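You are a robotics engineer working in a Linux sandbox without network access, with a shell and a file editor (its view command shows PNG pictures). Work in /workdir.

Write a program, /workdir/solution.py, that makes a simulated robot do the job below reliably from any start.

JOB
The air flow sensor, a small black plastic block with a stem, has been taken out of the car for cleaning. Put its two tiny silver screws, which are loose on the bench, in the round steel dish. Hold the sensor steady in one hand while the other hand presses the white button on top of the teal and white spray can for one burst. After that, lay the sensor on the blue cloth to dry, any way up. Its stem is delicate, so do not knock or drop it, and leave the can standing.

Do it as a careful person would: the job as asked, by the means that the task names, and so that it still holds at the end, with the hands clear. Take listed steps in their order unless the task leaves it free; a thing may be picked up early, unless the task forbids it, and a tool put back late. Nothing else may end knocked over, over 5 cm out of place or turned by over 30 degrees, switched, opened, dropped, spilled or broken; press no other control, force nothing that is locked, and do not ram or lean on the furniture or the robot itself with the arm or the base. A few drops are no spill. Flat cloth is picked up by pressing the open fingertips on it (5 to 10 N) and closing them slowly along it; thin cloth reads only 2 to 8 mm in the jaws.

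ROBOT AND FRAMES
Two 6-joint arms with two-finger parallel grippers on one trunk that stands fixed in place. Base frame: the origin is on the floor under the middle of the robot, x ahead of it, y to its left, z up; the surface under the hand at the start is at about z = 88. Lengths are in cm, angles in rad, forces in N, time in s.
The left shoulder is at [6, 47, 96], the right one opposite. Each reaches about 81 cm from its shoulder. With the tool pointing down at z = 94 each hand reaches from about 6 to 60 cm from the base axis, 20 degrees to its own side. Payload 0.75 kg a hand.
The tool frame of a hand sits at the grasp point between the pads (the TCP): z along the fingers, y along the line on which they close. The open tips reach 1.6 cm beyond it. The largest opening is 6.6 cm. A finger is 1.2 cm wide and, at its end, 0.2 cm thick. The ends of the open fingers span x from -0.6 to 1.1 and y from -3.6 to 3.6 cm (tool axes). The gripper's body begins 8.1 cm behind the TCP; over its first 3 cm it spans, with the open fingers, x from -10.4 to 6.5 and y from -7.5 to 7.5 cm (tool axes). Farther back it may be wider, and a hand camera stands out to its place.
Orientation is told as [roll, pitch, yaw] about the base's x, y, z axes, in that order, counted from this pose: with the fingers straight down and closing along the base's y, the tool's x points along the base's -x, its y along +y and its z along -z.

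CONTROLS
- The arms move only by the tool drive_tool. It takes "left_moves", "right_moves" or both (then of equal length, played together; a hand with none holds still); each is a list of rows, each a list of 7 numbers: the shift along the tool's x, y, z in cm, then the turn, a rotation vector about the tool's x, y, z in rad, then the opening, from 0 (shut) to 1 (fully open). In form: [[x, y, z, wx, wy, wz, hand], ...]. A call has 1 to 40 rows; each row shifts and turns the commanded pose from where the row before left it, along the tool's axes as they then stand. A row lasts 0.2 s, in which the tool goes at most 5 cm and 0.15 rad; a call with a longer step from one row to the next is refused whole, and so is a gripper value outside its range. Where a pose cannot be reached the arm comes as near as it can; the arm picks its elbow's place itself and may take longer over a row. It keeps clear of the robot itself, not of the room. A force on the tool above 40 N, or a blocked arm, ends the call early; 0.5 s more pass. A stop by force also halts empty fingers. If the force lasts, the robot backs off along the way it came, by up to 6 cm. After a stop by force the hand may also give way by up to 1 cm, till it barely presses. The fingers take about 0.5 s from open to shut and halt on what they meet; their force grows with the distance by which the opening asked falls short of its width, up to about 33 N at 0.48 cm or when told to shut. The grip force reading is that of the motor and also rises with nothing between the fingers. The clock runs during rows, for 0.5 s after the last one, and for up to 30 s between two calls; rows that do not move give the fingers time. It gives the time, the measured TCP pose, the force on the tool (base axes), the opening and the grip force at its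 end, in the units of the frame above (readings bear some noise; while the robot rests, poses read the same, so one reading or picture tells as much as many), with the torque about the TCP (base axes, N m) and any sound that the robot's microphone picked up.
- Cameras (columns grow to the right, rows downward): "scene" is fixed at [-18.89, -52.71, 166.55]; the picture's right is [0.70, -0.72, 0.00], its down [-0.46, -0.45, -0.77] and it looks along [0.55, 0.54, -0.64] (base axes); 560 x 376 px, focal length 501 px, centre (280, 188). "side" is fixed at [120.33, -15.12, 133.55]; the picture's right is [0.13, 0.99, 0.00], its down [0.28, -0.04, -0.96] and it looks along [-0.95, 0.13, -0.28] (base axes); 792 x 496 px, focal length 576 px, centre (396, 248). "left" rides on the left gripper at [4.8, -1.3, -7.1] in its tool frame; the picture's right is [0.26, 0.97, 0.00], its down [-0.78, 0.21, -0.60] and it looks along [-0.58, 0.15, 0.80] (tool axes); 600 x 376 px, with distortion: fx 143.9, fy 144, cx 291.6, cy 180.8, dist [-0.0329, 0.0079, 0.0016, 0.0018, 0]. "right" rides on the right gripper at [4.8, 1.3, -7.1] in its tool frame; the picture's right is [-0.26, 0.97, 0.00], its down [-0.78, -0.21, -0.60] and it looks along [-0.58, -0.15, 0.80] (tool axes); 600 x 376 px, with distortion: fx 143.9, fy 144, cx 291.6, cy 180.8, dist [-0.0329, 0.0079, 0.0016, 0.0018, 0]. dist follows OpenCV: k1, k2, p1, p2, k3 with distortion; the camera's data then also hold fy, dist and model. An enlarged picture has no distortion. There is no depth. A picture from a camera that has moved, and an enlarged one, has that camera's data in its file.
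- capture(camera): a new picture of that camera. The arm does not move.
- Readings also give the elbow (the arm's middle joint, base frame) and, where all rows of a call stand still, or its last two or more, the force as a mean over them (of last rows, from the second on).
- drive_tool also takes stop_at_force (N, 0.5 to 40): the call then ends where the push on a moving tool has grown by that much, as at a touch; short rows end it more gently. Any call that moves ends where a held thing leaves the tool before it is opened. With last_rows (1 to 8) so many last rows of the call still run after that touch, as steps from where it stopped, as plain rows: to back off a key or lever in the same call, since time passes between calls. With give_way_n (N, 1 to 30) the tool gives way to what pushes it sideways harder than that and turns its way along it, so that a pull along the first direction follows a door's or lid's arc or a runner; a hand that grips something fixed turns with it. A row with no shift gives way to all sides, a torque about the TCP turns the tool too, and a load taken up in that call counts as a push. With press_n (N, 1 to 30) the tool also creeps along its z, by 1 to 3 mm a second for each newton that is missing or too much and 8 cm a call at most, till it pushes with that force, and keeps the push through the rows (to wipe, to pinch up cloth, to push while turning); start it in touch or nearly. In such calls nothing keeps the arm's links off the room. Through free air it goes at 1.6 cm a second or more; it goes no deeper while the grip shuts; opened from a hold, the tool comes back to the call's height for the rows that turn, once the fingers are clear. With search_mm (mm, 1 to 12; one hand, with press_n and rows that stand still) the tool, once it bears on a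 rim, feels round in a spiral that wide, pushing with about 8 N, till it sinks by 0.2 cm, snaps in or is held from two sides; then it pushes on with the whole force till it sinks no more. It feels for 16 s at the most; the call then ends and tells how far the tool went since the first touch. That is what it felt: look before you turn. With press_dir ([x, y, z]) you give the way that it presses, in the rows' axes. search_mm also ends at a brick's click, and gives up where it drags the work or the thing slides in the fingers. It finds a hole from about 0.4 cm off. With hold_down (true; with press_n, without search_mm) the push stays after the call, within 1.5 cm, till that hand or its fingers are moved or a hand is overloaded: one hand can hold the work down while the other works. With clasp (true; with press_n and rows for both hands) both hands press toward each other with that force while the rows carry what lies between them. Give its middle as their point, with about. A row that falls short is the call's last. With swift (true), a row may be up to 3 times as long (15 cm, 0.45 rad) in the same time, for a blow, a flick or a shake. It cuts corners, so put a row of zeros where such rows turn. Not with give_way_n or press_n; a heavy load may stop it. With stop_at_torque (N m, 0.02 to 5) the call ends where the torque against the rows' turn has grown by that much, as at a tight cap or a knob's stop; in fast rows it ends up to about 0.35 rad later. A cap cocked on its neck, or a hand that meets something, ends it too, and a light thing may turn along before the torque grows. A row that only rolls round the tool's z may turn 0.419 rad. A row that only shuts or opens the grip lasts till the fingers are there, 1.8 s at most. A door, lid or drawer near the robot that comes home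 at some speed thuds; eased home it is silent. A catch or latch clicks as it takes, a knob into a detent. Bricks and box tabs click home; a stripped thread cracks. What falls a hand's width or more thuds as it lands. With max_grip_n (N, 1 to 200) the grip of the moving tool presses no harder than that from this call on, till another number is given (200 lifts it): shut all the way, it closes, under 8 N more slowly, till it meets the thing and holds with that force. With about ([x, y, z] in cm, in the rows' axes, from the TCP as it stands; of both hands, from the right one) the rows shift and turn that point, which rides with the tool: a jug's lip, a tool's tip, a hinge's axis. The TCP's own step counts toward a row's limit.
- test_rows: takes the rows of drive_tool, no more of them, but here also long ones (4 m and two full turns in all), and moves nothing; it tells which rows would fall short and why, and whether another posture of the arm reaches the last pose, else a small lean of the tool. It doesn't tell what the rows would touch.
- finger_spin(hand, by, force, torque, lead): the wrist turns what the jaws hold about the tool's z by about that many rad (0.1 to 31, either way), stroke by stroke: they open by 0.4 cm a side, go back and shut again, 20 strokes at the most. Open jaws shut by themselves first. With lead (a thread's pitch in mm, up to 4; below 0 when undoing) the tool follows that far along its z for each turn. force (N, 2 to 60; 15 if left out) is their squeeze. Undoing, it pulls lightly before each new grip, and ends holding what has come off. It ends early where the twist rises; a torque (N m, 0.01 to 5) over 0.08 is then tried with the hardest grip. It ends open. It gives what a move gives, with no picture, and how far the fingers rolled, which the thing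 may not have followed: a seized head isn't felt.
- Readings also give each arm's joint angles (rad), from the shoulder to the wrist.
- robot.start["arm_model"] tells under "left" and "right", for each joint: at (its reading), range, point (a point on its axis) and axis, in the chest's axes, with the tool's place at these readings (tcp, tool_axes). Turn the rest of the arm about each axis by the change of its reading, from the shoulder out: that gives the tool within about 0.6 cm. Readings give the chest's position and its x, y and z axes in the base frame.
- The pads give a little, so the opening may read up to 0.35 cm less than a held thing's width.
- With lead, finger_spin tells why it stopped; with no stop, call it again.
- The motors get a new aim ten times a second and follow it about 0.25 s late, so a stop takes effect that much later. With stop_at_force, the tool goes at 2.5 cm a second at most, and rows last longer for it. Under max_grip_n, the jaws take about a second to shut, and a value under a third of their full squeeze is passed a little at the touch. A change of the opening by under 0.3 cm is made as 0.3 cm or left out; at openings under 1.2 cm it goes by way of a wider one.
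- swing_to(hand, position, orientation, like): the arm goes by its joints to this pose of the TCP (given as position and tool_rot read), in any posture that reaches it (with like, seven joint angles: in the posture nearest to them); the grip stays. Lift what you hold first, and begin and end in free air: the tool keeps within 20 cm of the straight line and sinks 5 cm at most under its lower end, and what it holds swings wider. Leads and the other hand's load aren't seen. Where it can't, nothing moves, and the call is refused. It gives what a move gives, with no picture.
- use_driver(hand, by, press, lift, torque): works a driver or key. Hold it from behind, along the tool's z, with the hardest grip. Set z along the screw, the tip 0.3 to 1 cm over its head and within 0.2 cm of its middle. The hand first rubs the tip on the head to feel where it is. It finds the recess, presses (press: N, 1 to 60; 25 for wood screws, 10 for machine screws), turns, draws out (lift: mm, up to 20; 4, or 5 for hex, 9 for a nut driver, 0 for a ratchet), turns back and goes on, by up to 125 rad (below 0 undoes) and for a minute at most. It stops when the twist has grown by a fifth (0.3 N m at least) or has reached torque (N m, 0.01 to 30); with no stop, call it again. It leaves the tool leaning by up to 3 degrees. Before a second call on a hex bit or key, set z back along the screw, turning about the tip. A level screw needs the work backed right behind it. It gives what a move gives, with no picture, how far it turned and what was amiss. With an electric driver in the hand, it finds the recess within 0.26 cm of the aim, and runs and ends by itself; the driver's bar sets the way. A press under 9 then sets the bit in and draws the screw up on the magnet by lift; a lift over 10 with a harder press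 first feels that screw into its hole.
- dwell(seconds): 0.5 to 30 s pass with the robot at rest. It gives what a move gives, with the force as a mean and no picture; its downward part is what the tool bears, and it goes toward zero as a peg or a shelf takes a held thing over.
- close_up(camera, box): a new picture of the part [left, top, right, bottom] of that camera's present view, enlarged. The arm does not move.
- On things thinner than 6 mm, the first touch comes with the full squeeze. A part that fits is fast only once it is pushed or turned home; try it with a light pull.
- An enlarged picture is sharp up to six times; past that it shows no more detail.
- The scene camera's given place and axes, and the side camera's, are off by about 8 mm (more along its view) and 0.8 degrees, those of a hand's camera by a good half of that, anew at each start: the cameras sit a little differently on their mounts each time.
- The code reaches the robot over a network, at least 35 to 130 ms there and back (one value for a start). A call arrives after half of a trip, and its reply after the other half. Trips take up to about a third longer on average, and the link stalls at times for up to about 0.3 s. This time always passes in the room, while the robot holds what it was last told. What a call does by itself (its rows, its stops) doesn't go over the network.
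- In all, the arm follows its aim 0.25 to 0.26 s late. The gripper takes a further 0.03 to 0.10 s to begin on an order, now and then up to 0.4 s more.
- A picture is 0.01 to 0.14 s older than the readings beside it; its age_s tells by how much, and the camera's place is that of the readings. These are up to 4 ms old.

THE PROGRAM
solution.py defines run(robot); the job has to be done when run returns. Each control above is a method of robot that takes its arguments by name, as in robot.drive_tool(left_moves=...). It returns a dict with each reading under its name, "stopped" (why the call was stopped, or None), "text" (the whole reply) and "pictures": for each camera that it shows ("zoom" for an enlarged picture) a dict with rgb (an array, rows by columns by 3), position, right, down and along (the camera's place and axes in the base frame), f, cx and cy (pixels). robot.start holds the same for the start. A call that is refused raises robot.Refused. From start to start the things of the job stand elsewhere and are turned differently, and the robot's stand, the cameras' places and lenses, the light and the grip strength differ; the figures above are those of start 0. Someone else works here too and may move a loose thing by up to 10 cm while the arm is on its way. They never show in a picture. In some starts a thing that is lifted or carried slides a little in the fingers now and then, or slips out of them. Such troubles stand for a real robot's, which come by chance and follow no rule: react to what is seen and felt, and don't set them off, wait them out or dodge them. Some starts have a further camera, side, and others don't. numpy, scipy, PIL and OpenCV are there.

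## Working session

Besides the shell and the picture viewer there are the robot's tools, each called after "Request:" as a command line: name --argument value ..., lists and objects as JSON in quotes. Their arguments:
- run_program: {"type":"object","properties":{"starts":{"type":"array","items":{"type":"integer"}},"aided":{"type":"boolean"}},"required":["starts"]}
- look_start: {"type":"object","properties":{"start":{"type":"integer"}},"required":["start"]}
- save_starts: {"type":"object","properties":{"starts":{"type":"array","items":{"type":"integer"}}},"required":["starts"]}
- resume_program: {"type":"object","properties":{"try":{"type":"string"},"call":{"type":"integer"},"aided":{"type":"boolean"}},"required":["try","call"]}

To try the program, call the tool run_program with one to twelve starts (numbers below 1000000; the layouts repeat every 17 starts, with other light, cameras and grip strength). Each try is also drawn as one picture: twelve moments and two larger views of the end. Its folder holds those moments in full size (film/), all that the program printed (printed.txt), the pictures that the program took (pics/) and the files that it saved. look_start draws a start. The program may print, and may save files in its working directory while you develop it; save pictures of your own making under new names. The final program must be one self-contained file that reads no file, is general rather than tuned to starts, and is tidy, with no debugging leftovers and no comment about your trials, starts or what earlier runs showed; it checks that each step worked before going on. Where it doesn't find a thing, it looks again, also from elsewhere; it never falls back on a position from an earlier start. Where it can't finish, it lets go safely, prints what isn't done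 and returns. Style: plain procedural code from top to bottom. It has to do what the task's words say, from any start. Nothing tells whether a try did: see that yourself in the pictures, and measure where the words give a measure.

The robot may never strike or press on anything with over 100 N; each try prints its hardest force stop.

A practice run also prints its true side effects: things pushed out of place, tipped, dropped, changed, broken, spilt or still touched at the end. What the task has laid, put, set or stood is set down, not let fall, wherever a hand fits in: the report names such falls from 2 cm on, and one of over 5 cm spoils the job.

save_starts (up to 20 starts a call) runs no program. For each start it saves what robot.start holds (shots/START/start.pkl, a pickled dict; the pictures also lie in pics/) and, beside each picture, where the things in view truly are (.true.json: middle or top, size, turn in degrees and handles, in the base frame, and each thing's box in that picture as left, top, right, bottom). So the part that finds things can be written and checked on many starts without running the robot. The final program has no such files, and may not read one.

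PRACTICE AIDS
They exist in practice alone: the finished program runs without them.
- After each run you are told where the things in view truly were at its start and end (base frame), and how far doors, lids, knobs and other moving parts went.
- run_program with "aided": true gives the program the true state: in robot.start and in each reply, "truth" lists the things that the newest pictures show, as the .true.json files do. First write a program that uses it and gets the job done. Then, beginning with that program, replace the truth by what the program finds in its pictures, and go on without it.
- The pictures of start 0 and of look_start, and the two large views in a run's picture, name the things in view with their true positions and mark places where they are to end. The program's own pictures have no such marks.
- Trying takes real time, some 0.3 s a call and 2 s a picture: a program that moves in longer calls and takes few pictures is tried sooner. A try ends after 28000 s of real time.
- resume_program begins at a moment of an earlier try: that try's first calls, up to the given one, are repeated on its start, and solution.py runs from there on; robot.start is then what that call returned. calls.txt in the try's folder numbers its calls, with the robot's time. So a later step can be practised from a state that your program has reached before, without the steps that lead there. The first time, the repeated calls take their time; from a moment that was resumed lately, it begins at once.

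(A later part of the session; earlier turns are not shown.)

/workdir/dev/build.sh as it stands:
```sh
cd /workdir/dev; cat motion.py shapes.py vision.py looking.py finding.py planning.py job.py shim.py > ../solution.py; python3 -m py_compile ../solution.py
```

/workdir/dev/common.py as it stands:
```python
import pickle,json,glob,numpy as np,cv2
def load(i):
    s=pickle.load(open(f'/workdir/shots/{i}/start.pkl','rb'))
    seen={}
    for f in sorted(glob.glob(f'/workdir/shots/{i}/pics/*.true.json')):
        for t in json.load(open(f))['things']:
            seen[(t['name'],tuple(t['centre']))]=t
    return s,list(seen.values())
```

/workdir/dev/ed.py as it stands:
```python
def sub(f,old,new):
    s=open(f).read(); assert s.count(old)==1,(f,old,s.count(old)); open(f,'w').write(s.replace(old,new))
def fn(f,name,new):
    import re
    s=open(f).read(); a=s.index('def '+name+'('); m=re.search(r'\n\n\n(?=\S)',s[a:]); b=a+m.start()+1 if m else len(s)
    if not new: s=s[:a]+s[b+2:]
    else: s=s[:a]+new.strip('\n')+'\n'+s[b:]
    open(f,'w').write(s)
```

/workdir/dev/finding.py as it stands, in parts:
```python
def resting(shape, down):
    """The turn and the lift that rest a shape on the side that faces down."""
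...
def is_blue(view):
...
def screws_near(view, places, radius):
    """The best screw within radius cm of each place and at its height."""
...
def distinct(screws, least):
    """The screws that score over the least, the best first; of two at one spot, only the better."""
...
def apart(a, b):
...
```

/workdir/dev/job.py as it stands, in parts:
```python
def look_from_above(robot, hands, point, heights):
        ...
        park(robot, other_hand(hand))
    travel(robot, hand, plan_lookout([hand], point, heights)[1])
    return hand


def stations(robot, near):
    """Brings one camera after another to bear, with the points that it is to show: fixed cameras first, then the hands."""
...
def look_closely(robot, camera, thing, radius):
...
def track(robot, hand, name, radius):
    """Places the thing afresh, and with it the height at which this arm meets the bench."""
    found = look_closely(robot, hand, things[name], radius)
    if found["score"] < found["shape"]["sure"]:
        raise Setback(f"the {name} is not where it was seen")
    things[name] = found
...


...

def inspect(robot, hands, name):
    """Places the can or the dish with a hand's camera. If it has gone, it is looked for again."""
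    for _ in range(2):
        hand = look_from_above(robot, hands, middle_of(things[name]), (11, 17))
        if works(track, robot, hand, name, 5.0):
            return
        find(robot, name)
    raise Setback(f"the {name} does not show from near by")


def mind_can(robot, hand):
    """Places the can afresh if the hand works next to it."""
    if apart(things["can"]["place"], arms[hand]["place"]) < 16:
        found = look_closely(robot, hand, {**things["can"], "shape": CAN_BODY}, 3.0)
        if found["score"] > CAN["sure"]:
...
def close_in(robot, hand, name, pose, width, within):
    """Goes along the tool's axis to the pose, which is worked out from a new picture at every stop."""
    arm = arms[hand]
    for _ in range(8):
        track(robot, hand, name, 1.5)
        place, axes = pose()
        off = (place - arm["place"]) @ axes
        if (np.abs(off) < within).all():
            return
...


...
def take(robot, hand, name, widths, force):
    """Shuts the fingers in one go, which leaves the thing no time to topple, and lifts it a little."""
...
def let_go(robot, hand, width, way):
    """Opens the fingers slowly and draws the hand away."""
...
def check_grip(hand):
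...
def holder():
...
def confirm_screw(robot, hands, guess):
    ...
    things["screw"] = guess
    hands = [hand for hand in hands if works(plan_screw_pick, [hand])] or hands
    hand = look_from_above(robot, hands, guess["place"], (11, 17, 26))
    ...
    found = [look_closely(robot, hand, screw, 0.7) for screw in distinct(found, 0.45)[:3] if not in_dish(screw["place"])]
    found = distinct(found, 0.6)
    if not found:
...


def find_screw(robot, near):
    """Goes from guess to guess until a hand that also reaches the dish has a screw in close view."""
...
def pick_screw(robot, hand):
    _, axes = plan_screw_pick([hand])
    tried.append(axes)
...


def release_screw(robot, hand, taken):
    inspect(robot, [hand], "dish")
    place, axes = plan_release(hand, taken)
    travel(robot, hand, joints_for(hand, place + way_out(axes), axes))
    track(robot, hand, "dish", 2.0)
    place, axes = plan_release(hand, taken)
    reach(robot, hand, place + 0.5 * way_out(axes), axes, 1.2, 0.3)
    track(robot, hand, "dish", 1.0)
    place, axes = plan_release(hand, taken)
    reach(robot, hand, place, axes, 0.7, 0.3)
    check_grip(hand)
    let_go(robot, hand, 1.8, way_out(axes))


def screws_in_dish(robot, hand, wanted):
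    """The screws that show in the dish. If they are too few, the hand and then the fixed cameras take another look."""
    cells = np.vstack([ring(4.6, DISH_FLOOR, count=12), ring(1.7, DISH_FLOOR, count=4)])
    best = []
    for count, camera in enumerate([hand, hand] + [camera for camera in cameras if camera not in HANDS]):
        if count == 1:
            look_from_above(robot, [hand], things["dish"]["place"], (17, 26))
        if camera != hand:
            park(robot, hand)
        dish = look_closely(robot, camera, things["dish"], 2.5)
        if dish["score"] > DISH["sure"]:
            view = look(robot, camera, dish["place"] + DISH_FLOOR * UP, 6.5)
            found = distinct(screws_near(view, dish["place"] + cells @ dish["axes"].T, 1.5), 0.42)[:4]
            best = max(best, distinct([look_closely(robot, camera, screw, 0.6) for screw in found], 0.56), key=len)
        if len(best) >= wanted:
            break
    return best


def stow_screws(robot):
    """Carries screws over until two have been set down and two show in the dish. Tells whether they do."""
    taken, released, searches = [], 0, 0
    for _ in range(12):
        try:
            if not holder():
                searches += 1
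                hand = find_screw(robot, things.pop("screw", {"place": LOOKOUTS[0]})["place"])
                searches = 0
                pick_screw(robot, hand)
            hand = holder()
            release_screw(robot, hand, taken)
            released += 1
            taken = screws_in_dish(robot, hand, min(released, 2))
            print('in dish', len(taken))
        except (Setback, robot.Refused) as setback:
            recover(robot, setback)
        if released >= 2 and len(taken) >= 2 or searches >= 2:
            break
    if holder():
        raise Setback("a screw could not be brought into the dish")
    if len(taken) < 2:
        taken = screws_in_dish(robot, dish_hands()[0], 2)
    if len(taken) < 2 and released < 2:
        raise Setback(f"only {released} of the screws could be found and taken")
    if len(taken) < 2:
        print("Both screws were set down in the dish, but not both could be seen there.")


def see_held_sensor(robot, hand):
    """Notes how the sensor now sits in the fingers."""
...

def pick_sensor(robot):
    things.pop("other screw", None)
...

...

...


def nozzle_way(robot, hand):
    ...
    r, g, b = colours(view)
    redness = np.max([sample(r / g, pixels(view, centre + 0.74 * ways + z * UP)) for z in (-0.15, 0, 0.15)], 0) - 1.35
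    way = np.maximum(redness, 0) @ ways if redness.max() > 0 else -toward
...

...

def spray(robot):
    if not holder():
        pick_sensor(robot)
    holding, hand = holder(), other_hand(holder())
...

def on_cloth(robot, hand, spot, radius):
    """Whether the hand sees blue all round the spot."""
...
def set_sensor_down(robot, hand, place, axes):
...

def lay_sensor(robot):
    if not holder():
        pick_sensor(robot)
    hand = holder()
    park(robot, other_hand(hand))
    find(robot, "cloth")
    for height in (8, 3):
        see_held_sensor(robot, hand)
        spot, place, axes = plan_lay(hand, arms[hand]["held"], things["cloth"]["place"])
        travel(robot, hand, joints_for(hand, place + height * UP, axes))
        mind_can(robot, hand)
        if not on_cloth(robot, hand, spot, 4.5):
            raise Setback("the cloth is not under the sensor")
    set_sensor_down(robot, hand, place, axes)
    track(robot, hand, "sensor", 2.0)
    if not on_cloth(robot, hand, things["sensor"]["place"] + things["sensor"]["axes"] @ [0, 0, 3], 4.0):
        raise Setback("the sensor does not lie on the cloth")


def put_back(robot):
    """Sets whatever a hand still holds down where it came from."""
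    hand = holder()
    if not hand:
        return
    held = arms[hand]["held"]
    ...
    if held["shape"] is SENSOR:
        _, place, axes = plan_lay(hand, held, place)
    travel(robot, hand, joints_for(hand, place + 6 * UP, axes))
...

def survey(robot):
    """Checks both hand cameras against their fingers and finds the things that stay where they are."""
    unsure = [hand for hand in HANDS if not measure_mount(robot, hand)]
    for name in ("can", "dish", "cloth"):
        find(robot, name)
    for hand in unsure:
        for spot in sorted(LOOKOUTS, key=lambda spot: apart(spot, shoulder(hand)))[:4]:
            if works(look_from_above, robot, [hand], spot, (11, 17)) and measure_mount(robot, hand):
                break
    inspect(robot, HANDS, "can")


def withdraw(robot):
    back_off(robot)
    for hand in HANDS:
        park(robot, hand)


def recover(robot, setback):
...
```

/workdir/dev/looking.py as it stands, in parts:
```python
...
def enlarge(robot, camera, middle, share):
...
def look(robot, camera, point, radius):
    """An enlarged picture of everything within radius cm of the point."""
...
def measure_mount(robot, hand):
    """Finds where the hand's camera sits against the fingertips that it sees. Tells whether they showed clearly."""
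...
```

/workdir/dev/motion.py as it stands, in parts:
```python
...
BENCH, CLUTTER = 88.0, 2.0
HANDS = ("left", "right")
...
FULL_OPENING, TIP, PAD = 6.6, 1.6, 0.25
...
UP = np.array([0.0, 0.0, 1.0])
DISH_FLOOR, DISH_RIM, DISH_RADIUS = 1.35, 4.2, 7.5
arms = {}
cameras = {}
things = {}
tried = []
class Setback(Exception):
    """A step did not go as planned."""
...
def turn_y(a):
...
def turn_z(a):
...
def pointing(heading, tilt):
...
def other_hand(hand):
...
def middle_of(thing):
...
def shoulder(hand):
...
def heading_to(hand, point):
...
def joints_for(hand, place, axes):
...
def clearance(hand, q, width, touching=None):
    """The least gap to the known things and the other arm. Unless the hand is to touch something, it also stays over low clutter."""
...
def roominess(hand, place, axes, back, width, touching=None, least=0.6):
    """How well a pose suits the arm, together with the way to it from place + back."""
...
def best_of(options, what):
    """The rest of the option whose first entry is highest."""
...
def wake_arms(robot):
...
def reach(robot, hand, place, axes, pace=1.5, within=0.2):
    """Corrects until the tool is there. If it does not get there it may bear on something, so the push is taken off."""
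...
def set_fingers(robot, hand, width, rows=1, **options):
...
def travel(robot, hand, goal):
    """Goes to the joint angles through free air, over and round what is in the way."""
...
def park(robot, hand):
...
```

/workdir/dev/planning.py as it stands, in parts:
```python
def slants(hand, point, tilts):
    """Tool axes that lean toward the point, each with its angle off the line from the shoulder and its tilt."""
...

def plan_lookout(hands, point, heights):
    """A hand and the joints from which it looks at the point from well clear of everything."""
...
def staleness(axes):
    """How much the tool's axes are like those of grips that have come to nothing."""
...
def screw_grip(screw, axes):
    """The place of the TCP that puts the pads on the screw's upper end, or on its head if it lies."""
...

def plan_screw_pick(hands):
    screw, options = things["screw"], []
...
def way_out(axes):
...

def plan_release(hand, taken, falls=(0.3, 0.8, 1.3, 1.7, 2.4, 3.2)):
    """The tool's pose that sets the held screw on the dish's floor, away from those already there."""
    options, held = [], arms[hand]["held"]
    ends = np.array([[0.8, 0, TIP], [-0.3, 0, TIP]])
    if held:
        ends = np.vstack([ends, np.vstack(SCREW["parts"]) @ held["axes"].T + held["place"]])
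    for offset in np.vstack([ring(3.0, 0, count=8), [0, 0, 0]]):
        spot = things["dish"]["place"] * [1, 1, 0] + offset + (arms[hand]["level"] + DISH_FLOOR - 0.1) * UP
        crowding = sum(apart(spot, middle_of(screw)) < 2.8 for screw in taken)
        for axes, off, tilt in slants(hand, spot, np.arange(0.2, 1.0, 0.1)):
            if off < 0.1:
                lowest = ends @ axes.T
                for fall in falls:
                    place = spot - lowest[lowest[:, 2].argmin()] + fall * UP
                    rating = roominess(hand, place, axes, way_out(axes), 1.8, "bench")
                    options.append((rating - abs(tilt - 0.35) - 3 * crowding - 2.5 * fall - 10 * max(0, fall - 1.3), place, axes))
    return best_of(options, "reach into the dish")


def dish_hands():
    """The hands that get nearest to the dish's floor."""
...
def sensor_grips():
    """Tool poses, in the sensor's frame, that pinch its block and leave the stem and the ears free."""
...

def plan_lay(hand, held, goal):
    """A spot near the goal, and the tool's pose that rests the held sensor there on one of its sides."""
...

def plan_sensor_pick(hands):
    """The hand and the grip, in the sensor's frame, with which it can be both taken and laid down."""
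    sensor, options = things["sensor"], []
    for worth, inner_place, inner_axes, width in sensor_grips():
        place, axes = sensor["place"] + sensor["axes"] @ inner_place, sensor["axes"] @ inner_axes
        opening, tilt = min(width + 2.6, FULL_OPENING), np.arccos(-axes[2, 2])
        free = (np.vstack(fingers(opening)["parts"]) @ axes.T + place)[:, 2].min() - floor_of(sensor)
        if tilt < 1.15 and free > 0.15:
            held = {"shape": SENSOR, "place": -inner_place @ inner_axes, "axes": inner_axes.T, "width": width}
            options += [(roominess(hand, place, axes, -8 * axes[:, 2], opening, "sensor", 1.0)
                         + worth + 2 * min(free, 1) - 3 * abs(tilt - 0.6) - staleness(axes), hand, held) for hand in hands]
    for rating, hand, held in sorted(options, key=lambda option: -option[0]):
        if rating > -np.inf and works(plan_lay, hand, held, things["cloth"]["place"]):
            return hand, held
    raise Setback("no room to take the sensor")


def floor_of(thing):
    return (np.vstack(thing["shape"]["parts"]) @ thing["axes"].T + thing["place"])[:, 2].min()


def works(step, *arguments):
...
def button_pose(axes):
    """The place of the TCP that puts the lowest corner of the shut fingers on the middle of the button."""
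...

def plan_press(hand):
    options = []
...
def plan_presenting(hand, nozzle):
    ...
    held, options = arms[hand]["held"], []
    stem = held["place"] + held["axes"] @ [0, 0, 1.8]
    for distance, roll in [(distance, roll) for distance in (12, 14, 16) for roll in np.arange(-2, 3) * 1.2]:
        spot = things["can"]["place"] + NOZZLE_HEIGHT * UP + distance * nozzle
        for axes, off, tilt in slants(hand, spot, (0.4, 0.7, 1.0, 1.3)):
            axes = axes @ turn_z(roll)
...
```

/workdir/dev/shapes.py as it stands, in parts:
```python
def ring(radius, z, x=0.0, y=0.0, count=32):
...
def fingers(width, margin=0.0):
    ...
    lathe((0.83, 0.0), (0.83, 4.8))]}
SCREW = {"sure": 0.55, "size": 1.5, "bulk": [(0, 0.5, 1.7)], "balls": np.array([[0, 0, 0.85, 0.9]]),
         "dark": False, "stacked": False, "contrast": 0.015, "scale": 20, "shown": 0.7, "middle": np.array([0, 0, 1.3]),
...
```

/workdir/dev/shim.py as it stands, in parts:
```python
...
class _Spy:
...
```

```bash
cd /workdir/dev && cp -r /workdir/dev /tmp/dev_backup_016 2>/dev/null; cat > e1.py <<'E'
from ed import *
sub('job.py','centre + 0.74 * ways','centre + 0.8 * ways')
sub('shapes.py','SCREW = {"sure": 0.55','SCREW = {"sure": 0.48')
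# planning
fn('planning.py','plan_lookout','''
def backdrop(point, axes):
    """From 0 to 1, how much of the can shows right behind a small thing at the point, seen from a tool with these axes."""
    if "can" not in things:
        return 0
    ahead = np.cross(axes[:, 1], UP)
    return np.clip((5.5 - apart(point + 4 * ahead, things["can"]["place"])) / 2.5, 0, 1)


def plan_lookout(hand, point, heights):
    """The joints from which the hand looks at the point from well clear of everything."""
    options = []
    for height in heights:
        for axes, off, tilt in slants(hand, point, (0.1, 0.3, 0.45, 0.6, 0.75, 0.9)):
            if off < 1.1:
                place = point - height / np.cos(tilt) * axes[:, 2]
                rating = roominess(hand, place, axes, 0 * UP, FULL_OPENING, least=3.0) - 2 * abs(tilt - 0.45) - off - 0.4 * height
                options.append((rating - 2 * backdrop(point, axes) * (point[2] < BENCH + 2), joints_for(hand, place, axes)))
    return best_of(options, "look")[0]
''')
sub('job.py','plan_lookout([hand], point, heights)[1]','plan_lookout(hand, point, heights)')
fn('planning.py','plan_screw_pick','''
def plan_screw_pick(hand):
    screw, options = things["screw"], []
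    for axes, off, tilt in slants(hand, screw["place"], (0, 0.2, 0.35, 0.5, 0.65, 0.8, 0.95)):
        rating = roominess(hand, screw_grip(screw, axes), axes, -7 * axes[:, 2], SCREW_OPENING, "screw")
        rating -= 6 * (axes[:, 1] @ screw["axes"][:, 2]) ** 2 + 2 * backdrop(screw["place"], axes) + staleness(axes)
        options.append((rating - 2 * abs(tilt - 0.35) - 0.1 * off, axes))
    return best_of(options, "take the screw")[0]
''')
sub('job.py','works(plan_screw_pick, [hand])','works(plan_screw_pick, hand)')
sub('job.py','_, axes = plan_screw_pick([hand])','axes = plan_screw_pick(hand)')
fn('planning.py','plan_release','''
def plan_release(hand, taken, falls=(0.3, 0.8, 1.3, 1.7, 2.4, 3.2)):
    """A spot on the dish's floor, from its middle and away from those taken, and the tool's pose that sets the screw there."""
    options, held = [], arms[hand]["held"]
    ends = np.array([[0.8, 0, TIP], [-0.3, 0, TIP]])
    if held:
        ends = np.vstack([ends, np.vstack(SCREW["parts"]) @ held["axes"].T + held["place"]])
    for offset in np.vstack([ring(3.5, 0, count=10), ring(2.2, 0, count=8)]):
        spot = things["dish"]["place"] * [1, 1, 0] + offset + (arms[hand]["level"] + DISH_FLOOR - 0.1) * UP
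        crowding = max([0] + [3.5 - apart(offset, other) for other in taken])
        for axes, off, tilt in slants(hand, spot, np.arange(0.2, 1.0, 0.1)):
            if off < 0.1:
                lowest = ends @ axes.T
                for fall in falls:
                    place = spot - lowest[lowest[:, 2].argmin()] + fall * UP
                    rating = roominess(hand, place, axes, way_out(axes), 1.8, "bench") - abs(tilt - 0.35) - 2 * crowding
                    options.append((rating - 2.5 * fall - 10 * max(0, fall - 1.3), offset, place, axes))
    return best_of(options, "reach into the dish")
''')
fn('planning.py','plan_lay','''
def ways_to_lay(hand, held, goal, rocks):
    """Rated spots near the goal, each with a pose of the tool that rests the held sensor there on one of its sides."""
    points = np.vstack(SENSOR["parts"]) @ held["axes"].T + held["place"]
    tips, heading = np.vstack(fingers(held["width"] + 1.2)["parts"]), turn_z(heading_to(hand, goal))
    offsets = np.array([[0, 0, 0], [-2.5, 0, 0], [-5, 0, 0], [0, 4, 0], [0, -4, 0], [-3.5, 3.5, 0], [-3.5, -3.5, 0]]) @ heading.T
    for down, rock in [(down, rock) for down, _ in SENSOR["sides"][1:] for rock in rocks]:
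        tool = resting(SENSOR, down)[0] @ held["axes"].T @ turn_y(rock)
        free = (tips @ tool[2]).min() - (points @ tool[2]).min()
        if tool[2, 2] > -0.3 or free < -0.9:
            continue
        for axes in [turn_z(yaw) @ tool for yaw in np.arange(18) * np.pi / 9]:
            lying = points @ axes.T
            foot = np.r_[(lying.min(0) + lying.max(0))[:2] / 2, lying[:, 2].min() + min(free, 0) - 0.2]
            for offset in offsets:
                spot = np.r_[goal[:2], arms[hand]["level"]] + offset
                rating = roominess(hand, spot - foot, axes, 8 * UP, held["width"] + 1.2, "sensor")
                rating += min(free, 1) - 12 * max(0, 0.15 - free) - 12 * abs(rock) - 0.08 * offset @ offset
                yield rating, spot, spot - foot, axes


def plan_lay(hand, goal):
    return best_of(ways_to_lay(hand, arms[hand]["held"], goal, (0, -0.15, 0.15, -0.3, 0.3)), "lay the sensor down")
''')
fn('planning.py','plan_sensor_pick','''
def plan_sensor_pick(hands):
    """The hand and the grip, in the sensor's frame, that suit taking it, spraying it and laying it down."""
    sensor, options, choices = things["sensor"], [], []
    pressing = {hand: max(max(option[0] for option in ways_to_press(other_hand(hand))), -50) for hand in hands}
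    for worth, inner_place, inner_axes, width in sensor_grips():
        place, axes = sensor["place"] + sensor["axes"] @ inner_place, sensor["axes"] @ inner_axes
        opening, tilt = min(width + 2.6, FULL_OPENING), np.arccos(-axes[2, 2])
        free = (np.vstack(fingers(opening)["parts"]) @ axes.T + place)[:, 2].min() - floor_of(sensor)
        if tilt < 1.15 and free > 0.15:
            held = {"shape": SENSOR, "place": -inner_place @ inner_axes, "axes": inner_axes.T, "width": width}
            worth += 2 * min(free, 1) - 3 * abs(tilt - 0.6) - staleness(axes)
            options += [(roominess(hand, place, axes, -8 * axes[:, 2], opening, "sensor", 1.0) + worth, hand, held) for hand in hands]
    for rating, hand, held in sorted(options, key=lambda option: -option[0]):
        if rating > -np.inf and sum(choice[1] == hand for choice in choices) < 15:
            ease = max((option[0] for option in ways_to_lay(hand, held, things["cloth"]["place"], [0])), default=-np.inf)
            if ease > -np.inf:
                choices.append((rating + ease + 0.5 * pressing[hand], hand, held))
    return best_of(choices, "take the sensor")
''')
fn('planning.py','plan_press','''
def ways_to_press(hand):
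    for tilt in np.arange(0.5, 1.47, 0.04):
        axes = pointing(heading_to(hand, things["can"]["place"]), tilt)
        rating = roominess(hand, button_pose(axes), axes, way_out(axes), FULL_OPENING, "can")
        yield rating + 3 * min(joints_for(hand, button_pose(axes), axes)[2], 1.3) - 2 * tilt, axes


def plan_press(hand):
    return best_of(ways_to_press(hand), "press the button")[0]
''')
sub('planning.py','''    stem = held["place"] + held["axes"] @ [0, 0, 1.8]
''','''    stem = held["place"] + held["axes"] @ [0, 0, 1.8]
    mismatch = arms[hand].get("can", np.inf) - arms[other_hand(hand)].get("can", 0)
    can = things["can"]["place"] + (mismatch if np.linalg.norm(mismatch) < 4 else 0)
''')
sub('planning.py','spot = things["can"]["place"] + NOZZLE_HEIGHT * UP + distance * nozzle','spot = can + NOZZLE_HEIGHT * UP + distance * nozzle')
E
python3 e1.py && cat > t17.py <<'E'
for f in 'motion shapes vision looking finding planning dv'.split(): exec(open(f+'.py').read())
from common import load
def setup(i):
    s,T=load(i)
    class R: start=s
    wake_arms(R); things.clear(); g=lambda n:[t for t in T if t['name']==n]
    B=lambda t:np.r_[t['centre'][:2],BENCH]
    things['can']=dict(shape=CAN,place=B(g('sensor cleaner can')[0]),axes=np.eye(3))
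    things['dish']=dict(shape=DISH,place=B(g('steel parts dish')[0]),axes=np.eye(3))
    things['cloth']=dict(place=B(g('shop cloth')[0]))
    t=g('air flow sensor')[0]; things['sensor']=dict(shape=SENSOR,place=B(t),axes=turn_z(np.radians(t['yaw'])))
    return [B(t) for t in g('cross-head screw')]+{4:[np.array([25.1,-1.3,88])],16:[np.array([22.6,-4,88])]}.get(i,[])
def desc(h,p,a,w,t=None):
    q=joints_for(h,p,a); return f"{h[0]} tilt {np.degrees(np.arccos(-a[2,2])):.0f} gap {clearance(h,q,w,t):.1f} el {q[2]:.2f} wr {q[4]:.2f}"
if __name__=='__main__':
  for i in range(int(sys.argv[1]),17,2):
    S=setup(i); o=[f'== {i}']; t0=time.time()
    hands=dish_hands()
    for k in range(2):
        things['screw']=dict(shape=SCREW,place=S[k],axes=np.eye(3)); things['screw2']=dict(shape=SCREW,place=S[1-k],axes=np.eye(3))
        try:
            h=hands[0]; a=plan_screw_pick(h); o.append(f"screw {desc(h,screw_grip(things['screw'],a),a,3,'screw')} bd {backdrop(S[k],a):.1f}")
        except Setback as e: o.append(f' !! {e}')
    del things['screw'],things['screw2']
    h=hands[0]; of,p,a=plan_release(h,[]); of2,p2,a2=plan_release(h,[of]); o.append(f"rel {len(hands)} {apart(of,of2):.1f} z {p[2]:.1f} {p2[2]:.1f}")
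    try:
        t1=time.time(); h,held=plan_sensor_pick(HANDS); t1=time.time()-t1; s=things['sensor']; a=s['axes']@held['axes'].T; p=s['place']-a@held['place']; o.append(f"\n   sensor {held['width']} {desc(h,p,a,6.6,'sensor')} ({t1:.1f}s)")
        del things['sensor']; arms[h]['held']=held
        sp,p,a=plan_lay(h,things['cloth']['place']); o.append(f"lay {desc(h,p,a,5,'sensor')} off {apart(sp,things['cloth']['place']):.1f} down {(a@held['axes'])[2]*-1}")
        oh=other_hand(h); a=plan_press(oh); o.append('press '+desc(oh,button_pose(a),a,0,'can')); arms[oh]['q']=joints_for(oh,button_pose(a),a)
        p,a=plan_presenting(h,np.array([-1,0,0.])); o.append('present '+desc(h,p,a,4))
    except Setback as e: o.append(f' !! {e}')
    print(' | '.join(o),round(time.time()-t0,1))
E
(python3 t17.py 0 > o0.txt 2>&1 & python3 t17.py 1 > o1.txt 2>&1; wait); cat o0.txt o1.txt
```

```text
== 0 | screw l tilt 20 gap 4.5 el 1.30 wr 0.94 bd 0.0 | screw l tilt 20 gap 4.5 el 1.36 wr 0.90 bd 0.0 | rel 1 4.4 z 91.3 91.3 | 
   sensor 4.0 r tilt 34 gap 3.7 el 2.12 wr 1.22 (2.5s) | lay r tilt 43 gap 4.7 el 1.59 wr 0.77 off 0.0 down [ 0.94  0.24 -0.24] | press l tilt 61 gap 19.5 el 1.12 wr 0.49 | present r tilt 40 gap 2.7 el 1.98 wr 0.92 6.0
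== 2 | screw l tilt 37 gap 3.7 el 1.62 wr 0.43 bd 0.0 | screw l tilt 20 gap 7.2 el 1.66 wr 0.78 bd 0.0 | rel 1 4.1 z 91.8 92.3 | 
   sensor 4.0 r tilt 34 gap 7.0 el 1.81 wr 0.84 (2.1s) | lay r tilt 43 gap 4.7 el 1.59 wr 0.77 off 0.0 down [ 0.94  0.24 -0.24] | press l tilt 61 gap 19.5 el 1.12 wr 0.49 | present r tilt 40 gap 2.7 el 1.98 wr 0.92 5.5
== 4 | screw l tilt 20 gap 7.2 el 1.98 wr 0.67 bd 0.0 | screw l tilt 20 gap 6.3 el 1.57 wr 0.81 bd 0.0 | rel 1 3.5 z 91.8 91.3 | 
   sensor 4.0 r tilt 34 gap 7.0 el 2.47 wr 0.55 (2.4s) | lay r tilt 43 gap 4.7 el 1.59 wr 0.77 off 0.0 down [ 0.94  0.24 -0.24] | press l tilt 61 gap 19.5 el 1.12 wr 0.49 | present r tilt 40 gap 2.7 el 1.98 wr 0.92 5.7
== 6 | screw l tilt 46 gap 2.5 el 1.33 wr 0.65 bd 0.0 | screw l tilt 20 gap 6.0 el 1.51 wr 0.83 bd 0.0 | rel 1 4.4 z 91.3 91.3 | 
   sensor 4.0 r tilt 34 gap 7.0 el 1.97 wr 0.90 (2.4s) | lay r tilt 43 gap 4.7 el 1.33 wr 0.87 off 0.0 down [ 0.94  0.24 -0.24] | press l tilt 65 gap 18.6 el 1.05 wr 0.40 | present r tilt 40 gap 3.5 el 1.90 wr 1.08 6.0
== 8 | screw l tilt 37 gap 4.5 el 0.99 wr 0.70 bd 0.0 | screw l tilt 20 gap 7.2 el 1.85 wr 0.71 bd 0.0 | rel 1 4.1 z 91.8 92.3 | 
   sensor 4.0 r tilt 44 gap 7.4 el 2.02 wr 0.26 (2.3s) | lay r tilt 34 gap 4.6 el 1.44 wr 0.93 off 0.0 down [ 0.94  0.24 -0.24] | press l tilt 61 gap 19.5 el 1.12 wr 0.49 | present r tilt 40 gap 4.2 el 2.07 wr 0.85 5.0
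== 10 | screw l tilt 20 gap 7.2 el 2.32 wr 0.60 bd 0.0 | screw l tilt 20 gap 4.3 el 1.97 wr 0.76 bd 0.0 | rel 1 4.4 z 91.3 91.3 | 
   sensor 4.0 l tilt 34 gap 7.0 el 1.34 wr 0.80 (2.6s) | lay l tilt 43 gap 4.7 el 1.41 wr 1.02 off 0.0 down [ 0.94  0.24 -0.24] | press r tilt 68 gap 11.9 el 1.02 wr 0.36 | present l tilt 40 gap 4.1 el 2.13 wr 0.97 6.5
== 12 | screw l tilt 20 gap 4.2 el 2.10 wr 0.64 bd 0.0 | screw l tilt 20 gap 4.7 el 2.15 wr 0.63 bd 0.0 | rel 1 4.4 z 91.3 91.3 | 
   sensor 4.0 r tilt 24 gap 9.4 el 1.42 wr 1.65 (3.0s) | lay r tilt 53 gap 2.9 el 1.45 wr 1.06 off 0.0 down [ 0.94  0.24 -0.24] | press l tilt 61 gap 19.5 el 1.12 wr 0.49 | present r tilt 40 gap 4.3 el 2.02 wr 0.95 7.2
== 14 | screw l tilt 46 gap 2.1 el 1.32 wr 0.88 bd 0.0 | screw l tilt 29 gap 4.4 el 1.04 wr 0.86 bd 0.0 | rel 1 3.5 z 91.3 91.8 | 
   sensor 4.0 r tilt 34 gap 7.0 el 2.52 wr 0.57 (2.6s) | lay r tilt 43 gap 4.7 el 1.59 wr 0.77 off 0.0 down [ 0.94  0.24 -0.24] | press l tilt 61 gap 19.5 el 1.12 wr 0.49 | present r tilt 40 gap 2.7 el 1.98 wr 0.92 5.5
== 16 | screw l tilt 37 gap 3.5 el 1.64 wr 0.42 bd 0.0 | screw l tilt 20 gap 6.7 el 1.48 wr 0.84 bd 0.0 | rel 1 4.4 z 91.3 91.3 | 
   sensor 4.0 r tilt 34 gap 7.0 el 1.44 wr 1.81 (2.7s) | lay r tilt 43 gap 4.7 el 1.49 wr 0.73 off 0.0 down [ 0.94  0.24 -0.24] | press l tilt 56 gap 20.4 el 1.28 wr 0.54 | present r tilt 40 gap 4.3 el 1.92 wr 0.90 6.6
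== 1 | screw l tilt 20 gap 7.2 el 2.11 wr 0.64 bd 0.0 | screw l tilt 20 gap 5.1 el 1.55 wr 0.82 bd 0.0 | rel 1 4.4 z 91.3 91.3 | 
   sensor 4.0 r tilt 34 gap 6.4 el 2.14 wr 1.33 (2.3s) | lay r tilt 43 gap 4.7 el 1.59 wr 0.77 off 0.0 down [ 0.94  0.24 -0.24] | press l tilt 61 gap 19.5 el 1.12 wr 0.49 | present r tilt 40 gap 2.7 el 1.98 wr 0.92 6.1
== 3 | screw l tilt 46 gap 1.1 el 0.98 wr 1.19 bd 1.0 | screw l tilt 20 gap 7.2 el 1.87 wr 0.70 bd 0.0 | rel 1 4.4 z 91.3 91.3 | 
   sensor 4.0 r tilt 36 gap 6.8 el 1.99 wr 1.05 (2.9s) | lay r tilt 46 gap 4.2 el 1.56 wr 0.68 off 0.0 down [-0.81 -0.52 -0.28] | press l tilt 56 gap 20.4 el 1.28 wr 0.54 | present r tilt 40 gap 4.2 el 1.93 wr 0.88 7.0
== 5 | screw l tilt 20 gap 7.2 el 1.33 wr 0.91 bd 0.0 | screw l tilt 46 gap 2.3 el 1.18 wr 0.43 bd 0.9 | rel 1 0.0 z 92.6 92.6 | 
   sensor 4.0 r tilt 34 gap 7.0 el 1.58 wr 1.56 (2.8s) | lay r tilt 43 gap 4.7 el 1.40 wr 0.91 off 0.0 down [ 0.94  0.24 -0.24] | press l tilt 74 gap 16.7 el 0.91 wr 0.24 | present r tilt 40 gap 3.2 el 2.05 wr 0.89 5.3
== 7 | screw l tilt 37 gap 3.5 el 1.49 wr 0.69 bd 0.0 | screw l tilt 20 gap 4.2 el 1.56 wr 0.82 bd 0.0 | rel 1 4.4 z 91.3 91.3 | 
   sensor 4.0 r tilt 34 gap 7.0 el 2.51 wr 0.75 (2.2s) | lay r tilt 43 gap 4.7 el 1.59 wr 0.77 off 0.0 down [ 0.94  0.24 -0.24] | press l tilt 61 gap 19.5 el 1.12 wr 0.49 | present r tilt 40 gap 2.7 el 1.98 wr 0.92 5.9
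== 9 | screw l tilt 20 gap 6.7 el 1.40 wr 0.88 bd 0.0 | screw l tilt 37 gap 3.4 el 1.25 wr 0.64 bd 0.0 | rel 1 4.4 z 91.3 91.3 | 
   sensor 4.0 r tilt 34 gap 7.0 el 1.66 wr 1.66 (2.9s) | lay r tilt 43 gap 4.7 el 1.66 wr 0.83 off 0.0 down [ 0.94  0.24 -0.24] | press l tilt 70 gap 17.6 el 1.00 wr 0.31 | present r tilt 40 gap 4.0 el 2.11 wr 0.98 6.5
== 11 | screw l tilt 20 gap 1.8 el 1.00 wr 1.07 bd 0.0 | screw l tilt 29 gap 1.6 el 1.04 wr 0.89 bd 0.0 | rel 1 3.5 z 91.8 91.3 | 
   sensor 4.0 r tilt 36 gap 6.8 el 1.22 wr 1.36 (2.7s) | lay r tilt 46 gap 4.2 el 1.74 wr 0.78 off 0.0 down [-0.81 -0.52 -0.28] | press l tilt 70 gap 17.6 el 1.00 wr 0.31 | present r tilt 40 gap 4.0 el 2.15 wr 0.98 6.1
== 13 | screw l tilt 20 gap 3.7 el 1.13 wr 1.22 bd 0.0 | screw l tilt 20 gap 3.7 el 1.16 wr 1.21 bd 0.0 | rel 1 4.1 z 92.2 92.3 | 
   sensor 4.0 r tilt 34 gap 7.0 el 1.51 wr 1.51 (2.7s) | lay r tilt 43 gap 4.7 el 1.40 wr 0.91 off 0.0 down [ 0.94  0.24 -0.24] | press l tilt 74 gap 16.7 el 0.91 wr 0.24 | present r tilt 40 gap 3.2 el 2.05 wr 0.89 5.6
== 15 | screw l tilt 20 gap 4.8 el 1.93 wr 0.68 bd 0.0 | screw l tilt 20 gap 3.9 el 1.39 wr 0.88 bd 0.0 | rel 1 4.4 z 91.3 91.3 | 
   sensor 4.0 r tilt 34 gap 7.0 el 1.90 wr 0.92 (2.6s) | lay r tilt 43 gap 4.7 el 1.49 wr 0.73 off 0.0 down [ 0.94  0.24 -0.24] | press l tilt 56 gap 20.4 el 1.28 wr 0.54 | present r tilt 40 gap 4.3 el 1.92 wr 0.90 6.5
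```

```bash
cd /workdir/dev && cat > e2.py <<'E'
from ed import *
fn('job.py','find','''
def search_view(robot, camera, name):
    """The likeliest place of the thing anywhere in the camera's view."""
    detect = {"can": cans_in, "dish": dishes_in, "cloth": cloths_in, "sensor": sensors_in}[name]
    view = enlarge(robot, camera, cameras[camera]["size"] * [0.5, 0.25], 0.7 if camera in HANDS else 1)
    found = [look_closely(robot, camera, thing, 1.5) if "shape" in thing and thing["score"] > 0.35 else thing
             for thing in sorted(detect(view), key=score_of, reverse=True)[:3]]
    return max(found, key=score_of, default={"score": 0})


def is_clear(thing, margin):
    return thing["score"] > thing.get("shape", DISH)["sure"] + margin


def find(robot, name):
    """Looks from one place after another. The fewer are left, the less doubt it takes for a reason to go on."""
    best = {"score": 0}
    for count, (camera, _) in enumerate(stations(robot, things.get(name, {"place": LOOKOUTS[0]})["place"])):
        best = max(best, search_view(robot, camera, name), key=score_of)
        if is_clear(best, max(0.14 - 0.04 * count, 0)):
            things[name] = best
            LOG('found '+name, camera, best)
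            return
    raise Setback(f"the {name} was not found")
''')
sub('job.py','''    if found["score"] < found["shape"]["sure"]:
        raise Setback(f"the {name} is not where it was seen")''','''    if not is_clear(found, 0):
        raise Setback(f"the {name} is not where it was seen")''')
fn('job.py','inspect','''
def inspect(robot, hands, name):
    """Has one of the hands place the thing from near by, and tells which. If the thing has gone, it is looked for again."""
    for _ in range(3):
        hand = look_from_above(robot, hands, middle_of(things[name]), (12, 17, 23))
        if works(track, robot, hand, name, 4.5):
            return hand
        found = search_view(robot, hand, name)
        if is_clear(found, 0.1):
            things[name] = found
        else:
            find(robot, name)
    raise Setback(f"the {name} does not show from near by")
''')
sub('job.py','''    for _ in range(8):
        track(robot, hand, name, 1.5)
        place, axes = pose()
        off = (place - arm["place"]) @ axes
        if (np.abs(off) < within).all():''','''    for attempt in range(8):
        track(robot, hand, name, 1.5)
        place, axes = pose()
        off = (place - arm["place"]) @ axes
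        if (np.abs(off) < np.multiply(within, max(1, attempt / 3.5))).all():''')
sub('job.py','found = distinct(found, 0.6)','found = distinct(found, 0.62)')
fn('job.py','release_screw','''
def release_screw(robot, hand, taken):
    """Sets the screw down in the dish. Gives the spot, from the dish's middle."""
    inspect(robot, [hand], "dish")
    _, place, axes = plan_release(hand, taken)
    travel(robot, hand, joints_for(hand, place + way_out(axes), axes))
    for share, radius in ((0.5, 2.0), (0, 1.0)):
        track(robot, hand, "dish", radius)
        spot, place, axes = plan_release(hand, taken)
        reach(robot, hand, place + share * way_out(axes), axes, 0.7 + share, 0.3)
    check_grip(hand)
    let_go(robot, hand, 1.8, way_out(axes))
    return spot
''')
fn('job.py','screws_in_dish','''
def screws_in_dish(robot, hand, wanted):
    """Where screws show in the dish, from its middle. If they are too few, the hand and then the fixed cameras look again."""
    cells = np.vstack([ring(4.6, DISH_FLOOR, count=12), ring(1.7, DISH_FLOOR, count=4)])
    best = []
    for count, camera in enumerate([hand, hand] + [camera for camera in cameras if camera not in HANDS]):
        if count == 1:
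            look_from_above(robot, [hand], things["dish"]["place"], (17, 26))
        if camera != hand:
            park(robot, hand)
        dish = look_closely(robot, camera, things["dish"], 2.5)
        if is_clear(dish, 0):
            view = look(robot, camera, dish["place"] + DISH_FLOOR * UP, 6.5)
            found = distinct(screws_near(view, dish["place"] + cells @ dish["axes"].T, 1.5), 0.38)[:4]
            found = distinct([look_closely(robot, camera, screw, 0.6) for screw in found], 0.53)
            best = max(best, [middle_of(screw) - dish["place"] for screw in found], key=len)
        if len(best) >= wanted:
            break
    return best
''')
fn('job.py','stow_screws','''
def stow_screws(robot):
    """Carries screws over until two have been set down and either two show in the dish or none is left on the bench."""
    released, seen, searches = [], [], 0
    for _ in range(12):
        try:
            if not holder():
                searches += 1
                hand = find_screw(robot, things.pop("screw", {"place": LOOKOUTS[0]})["place"])
                searches = 0
                pick_screw(robot, hand)
            hand = holder()
            released.append(release_screw(robot, hand, seen if len(seen) >= len(released) else seen + released))
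            seen = screws_in_dish(robot, hand, min(len(released), 2))
            print('in dish', len(seen))
        except (Setback, robot.Refused) as setback:
            recover(robot, setback)
        if searches >= 2 or len(released) >= 2 and (len(seen) >= 2 or searches):
            break
    things.pop("other screw", None)
    if holder():
        raise Setback("a screw could not be brought into the dish")
    if len(seen) < 2 and len(released) < 2:
        raise Setback(f"only {len(released)} of the screws could be found and taken")
    if len(seen) < 2:
        print("Both screws were set down in the dish, but not both could be made out there.")
''')
fn('job.py','pick_sensor','''
def find_sensor(robot):
    """Brings the hand that is best placed to take the sensor over it, and tells which."""
    find(robot, "sensor")
    try:
        hands = [plan_sensor_pick(HANDS)[0]]
    except Setback:
        hands = HANDS
    return inspect(robot, hands, "sensor")


def pick_sensor(robot, hand):
    mind_can(robot, hand)
    _, grip = plan_sensor_pick([hand])
    opening = min(grip["width"] + 2.6, FULL_OPENING)

    def pose():
        axes = things["sensor"]["axes"] @ grip["axes"].T
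        return things["sensor"]["place"] - axes @ grip["place"], axes

    place, axes = pose()
    tried.append(axes)
    travel(robot, hand, joints_for(hand, place - 8 * axes[:, 2], axes))
    set_fingers(robot, hand, opening)
    close_in(robot, hand, "sensor", pose, opening, [0.2, 0.2, 0.25])
    take(robot, hand, "sensor", (grip["width"] - 0.7, grip["width"] + 0.7), 25)
    see_held_sensor(robot, hand)
''')
sub('job.py','''def spray(robot):
    if not holder():
        pick_sensor(robot)''','''def spray(robot):
    if not holder():
        pick_sensor(robot, find_sensor(robot))''')
fn('job.py','on_cloth','''
def off_cloth(robot, hand, spot, radius):
    """How far, and which way, the spot is to move for the hand to see blue all round it."""
    view, offsets = look(robot, hand, spot, radius + 1), ring(radius, 0, count=60)
    around = pixels(view, spot * [1, 1, 0] + arms[hand]["level"] * UP + offsets)
    seen = (sample(view["free"], around) > 0.9) & (sample(view["rgb"].max(2), around) > 90)
    blue = sample(is_blue(view), around) > 0.5
    print('blue', seen.sum(), blue[seen].mean())
    if (seen & blue).sum() < 10:
        raise Setback("the cloth does not show under the sensor")
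    return 0 * UP if blue[seen].mean() > 0.85 else -0.5 * offsets[seen & ~blue].mean(0)


def sensor_on_cloth(robot, hand):
    try:
        return not off_cloth(robot, hand, things["sensor"]["place"] + things["sensor"]["axes"] @ [0, 0, 3], 3.5).any()
    except Setback:
        return False
''')
fn('job.py','lay_sensor','''
def lay_sensor(robot):
    if not holder():
        hand = find_sensor(robot)
        if sensor_on_cloth(robot, hand):
            return
        pick_sensor(robot, hand)
    hand = holder()
    park(robot, other_hand(hand))
    find(robot, "cloth")
    for height in (8, 3, 3, 3):
        see_held_sensor(robot, hand)
        spot, place, axes = plan_lay(hand, things["cloth"]["place"])
        travel(robot, hand, joints_for(hand, place + height * UP, axes))
        mind_can(robot, hand)
        correction = off_cloth(robot, hand, spot, 4.5)
        things["cloth"]["place"] += correction
        if height < 8 and not correction.any():
            break
    set_sensor_down(robot, hand, place, axes)
    track(robot, hand, "sensor", 2.0)
    if not sensor_on_cloth(robot, hand):
        raise Setback("the sensor does not lie on the cloth")
''')
sub('job.py','plan_lay(hand, held, place)','plan_lay(hand, place)')
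fn('job.py','survey','''
def survey(robot):
    """Checks both hand cameras against their fingers, finds what stands on the bench, and has both hands place the can."""
    unsure = [hand for hand in HANDS if not measure_mount(robot, hand)]
    for name in ("can", "dish", "cloth"):
        find(robot, name)
    works(find, robot, "sensor")
    for hand in unsure:
        for spot in sorted(LOOKOUTS, key=lambda spot: apart(spot, shoulder(hand)))[:4]:
            if works(look_from_above, robot, [hand], spot, (11, 17)) and measure_mount(robot, hand):
                break
    screw_hand = min(HANDS, key=lambda hand: apart(things["dish"]["place"], shoulder(hand)))
    for hand in (other_hand(screw_hand), screw_hand):
        if works(inspect, robot, [hand], "can"):
            arms[hand]["can"] = things["can"]["place"]
    inspect(robot, [screw_hand], "dish")
''')
sub('job.py','"""Looks from one place after another. The fewer are left, the less doubt it takes for a reason to go on."""','"""Looks from one place after another. A doubtful match has to wait for other views."""')
E
python3 e2.py && sh build.sh && grep -n "on_cloth\|plan_lay\|plan_lookout" job.py
```

```text
7:    travel(robot, hand, plan_lookout(hand, point, heights))
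381:def sensor_on_cloth(robot, hand):
402:        if sensor_on_cloth(robot, hand):
410:        spot, place, axes = plan_lay(hand, things["cloth"]["place"])
419:    if not sensor_on_cloth(robot, hand):
431:        _, place, axes = plan_lay(hand, place)
```

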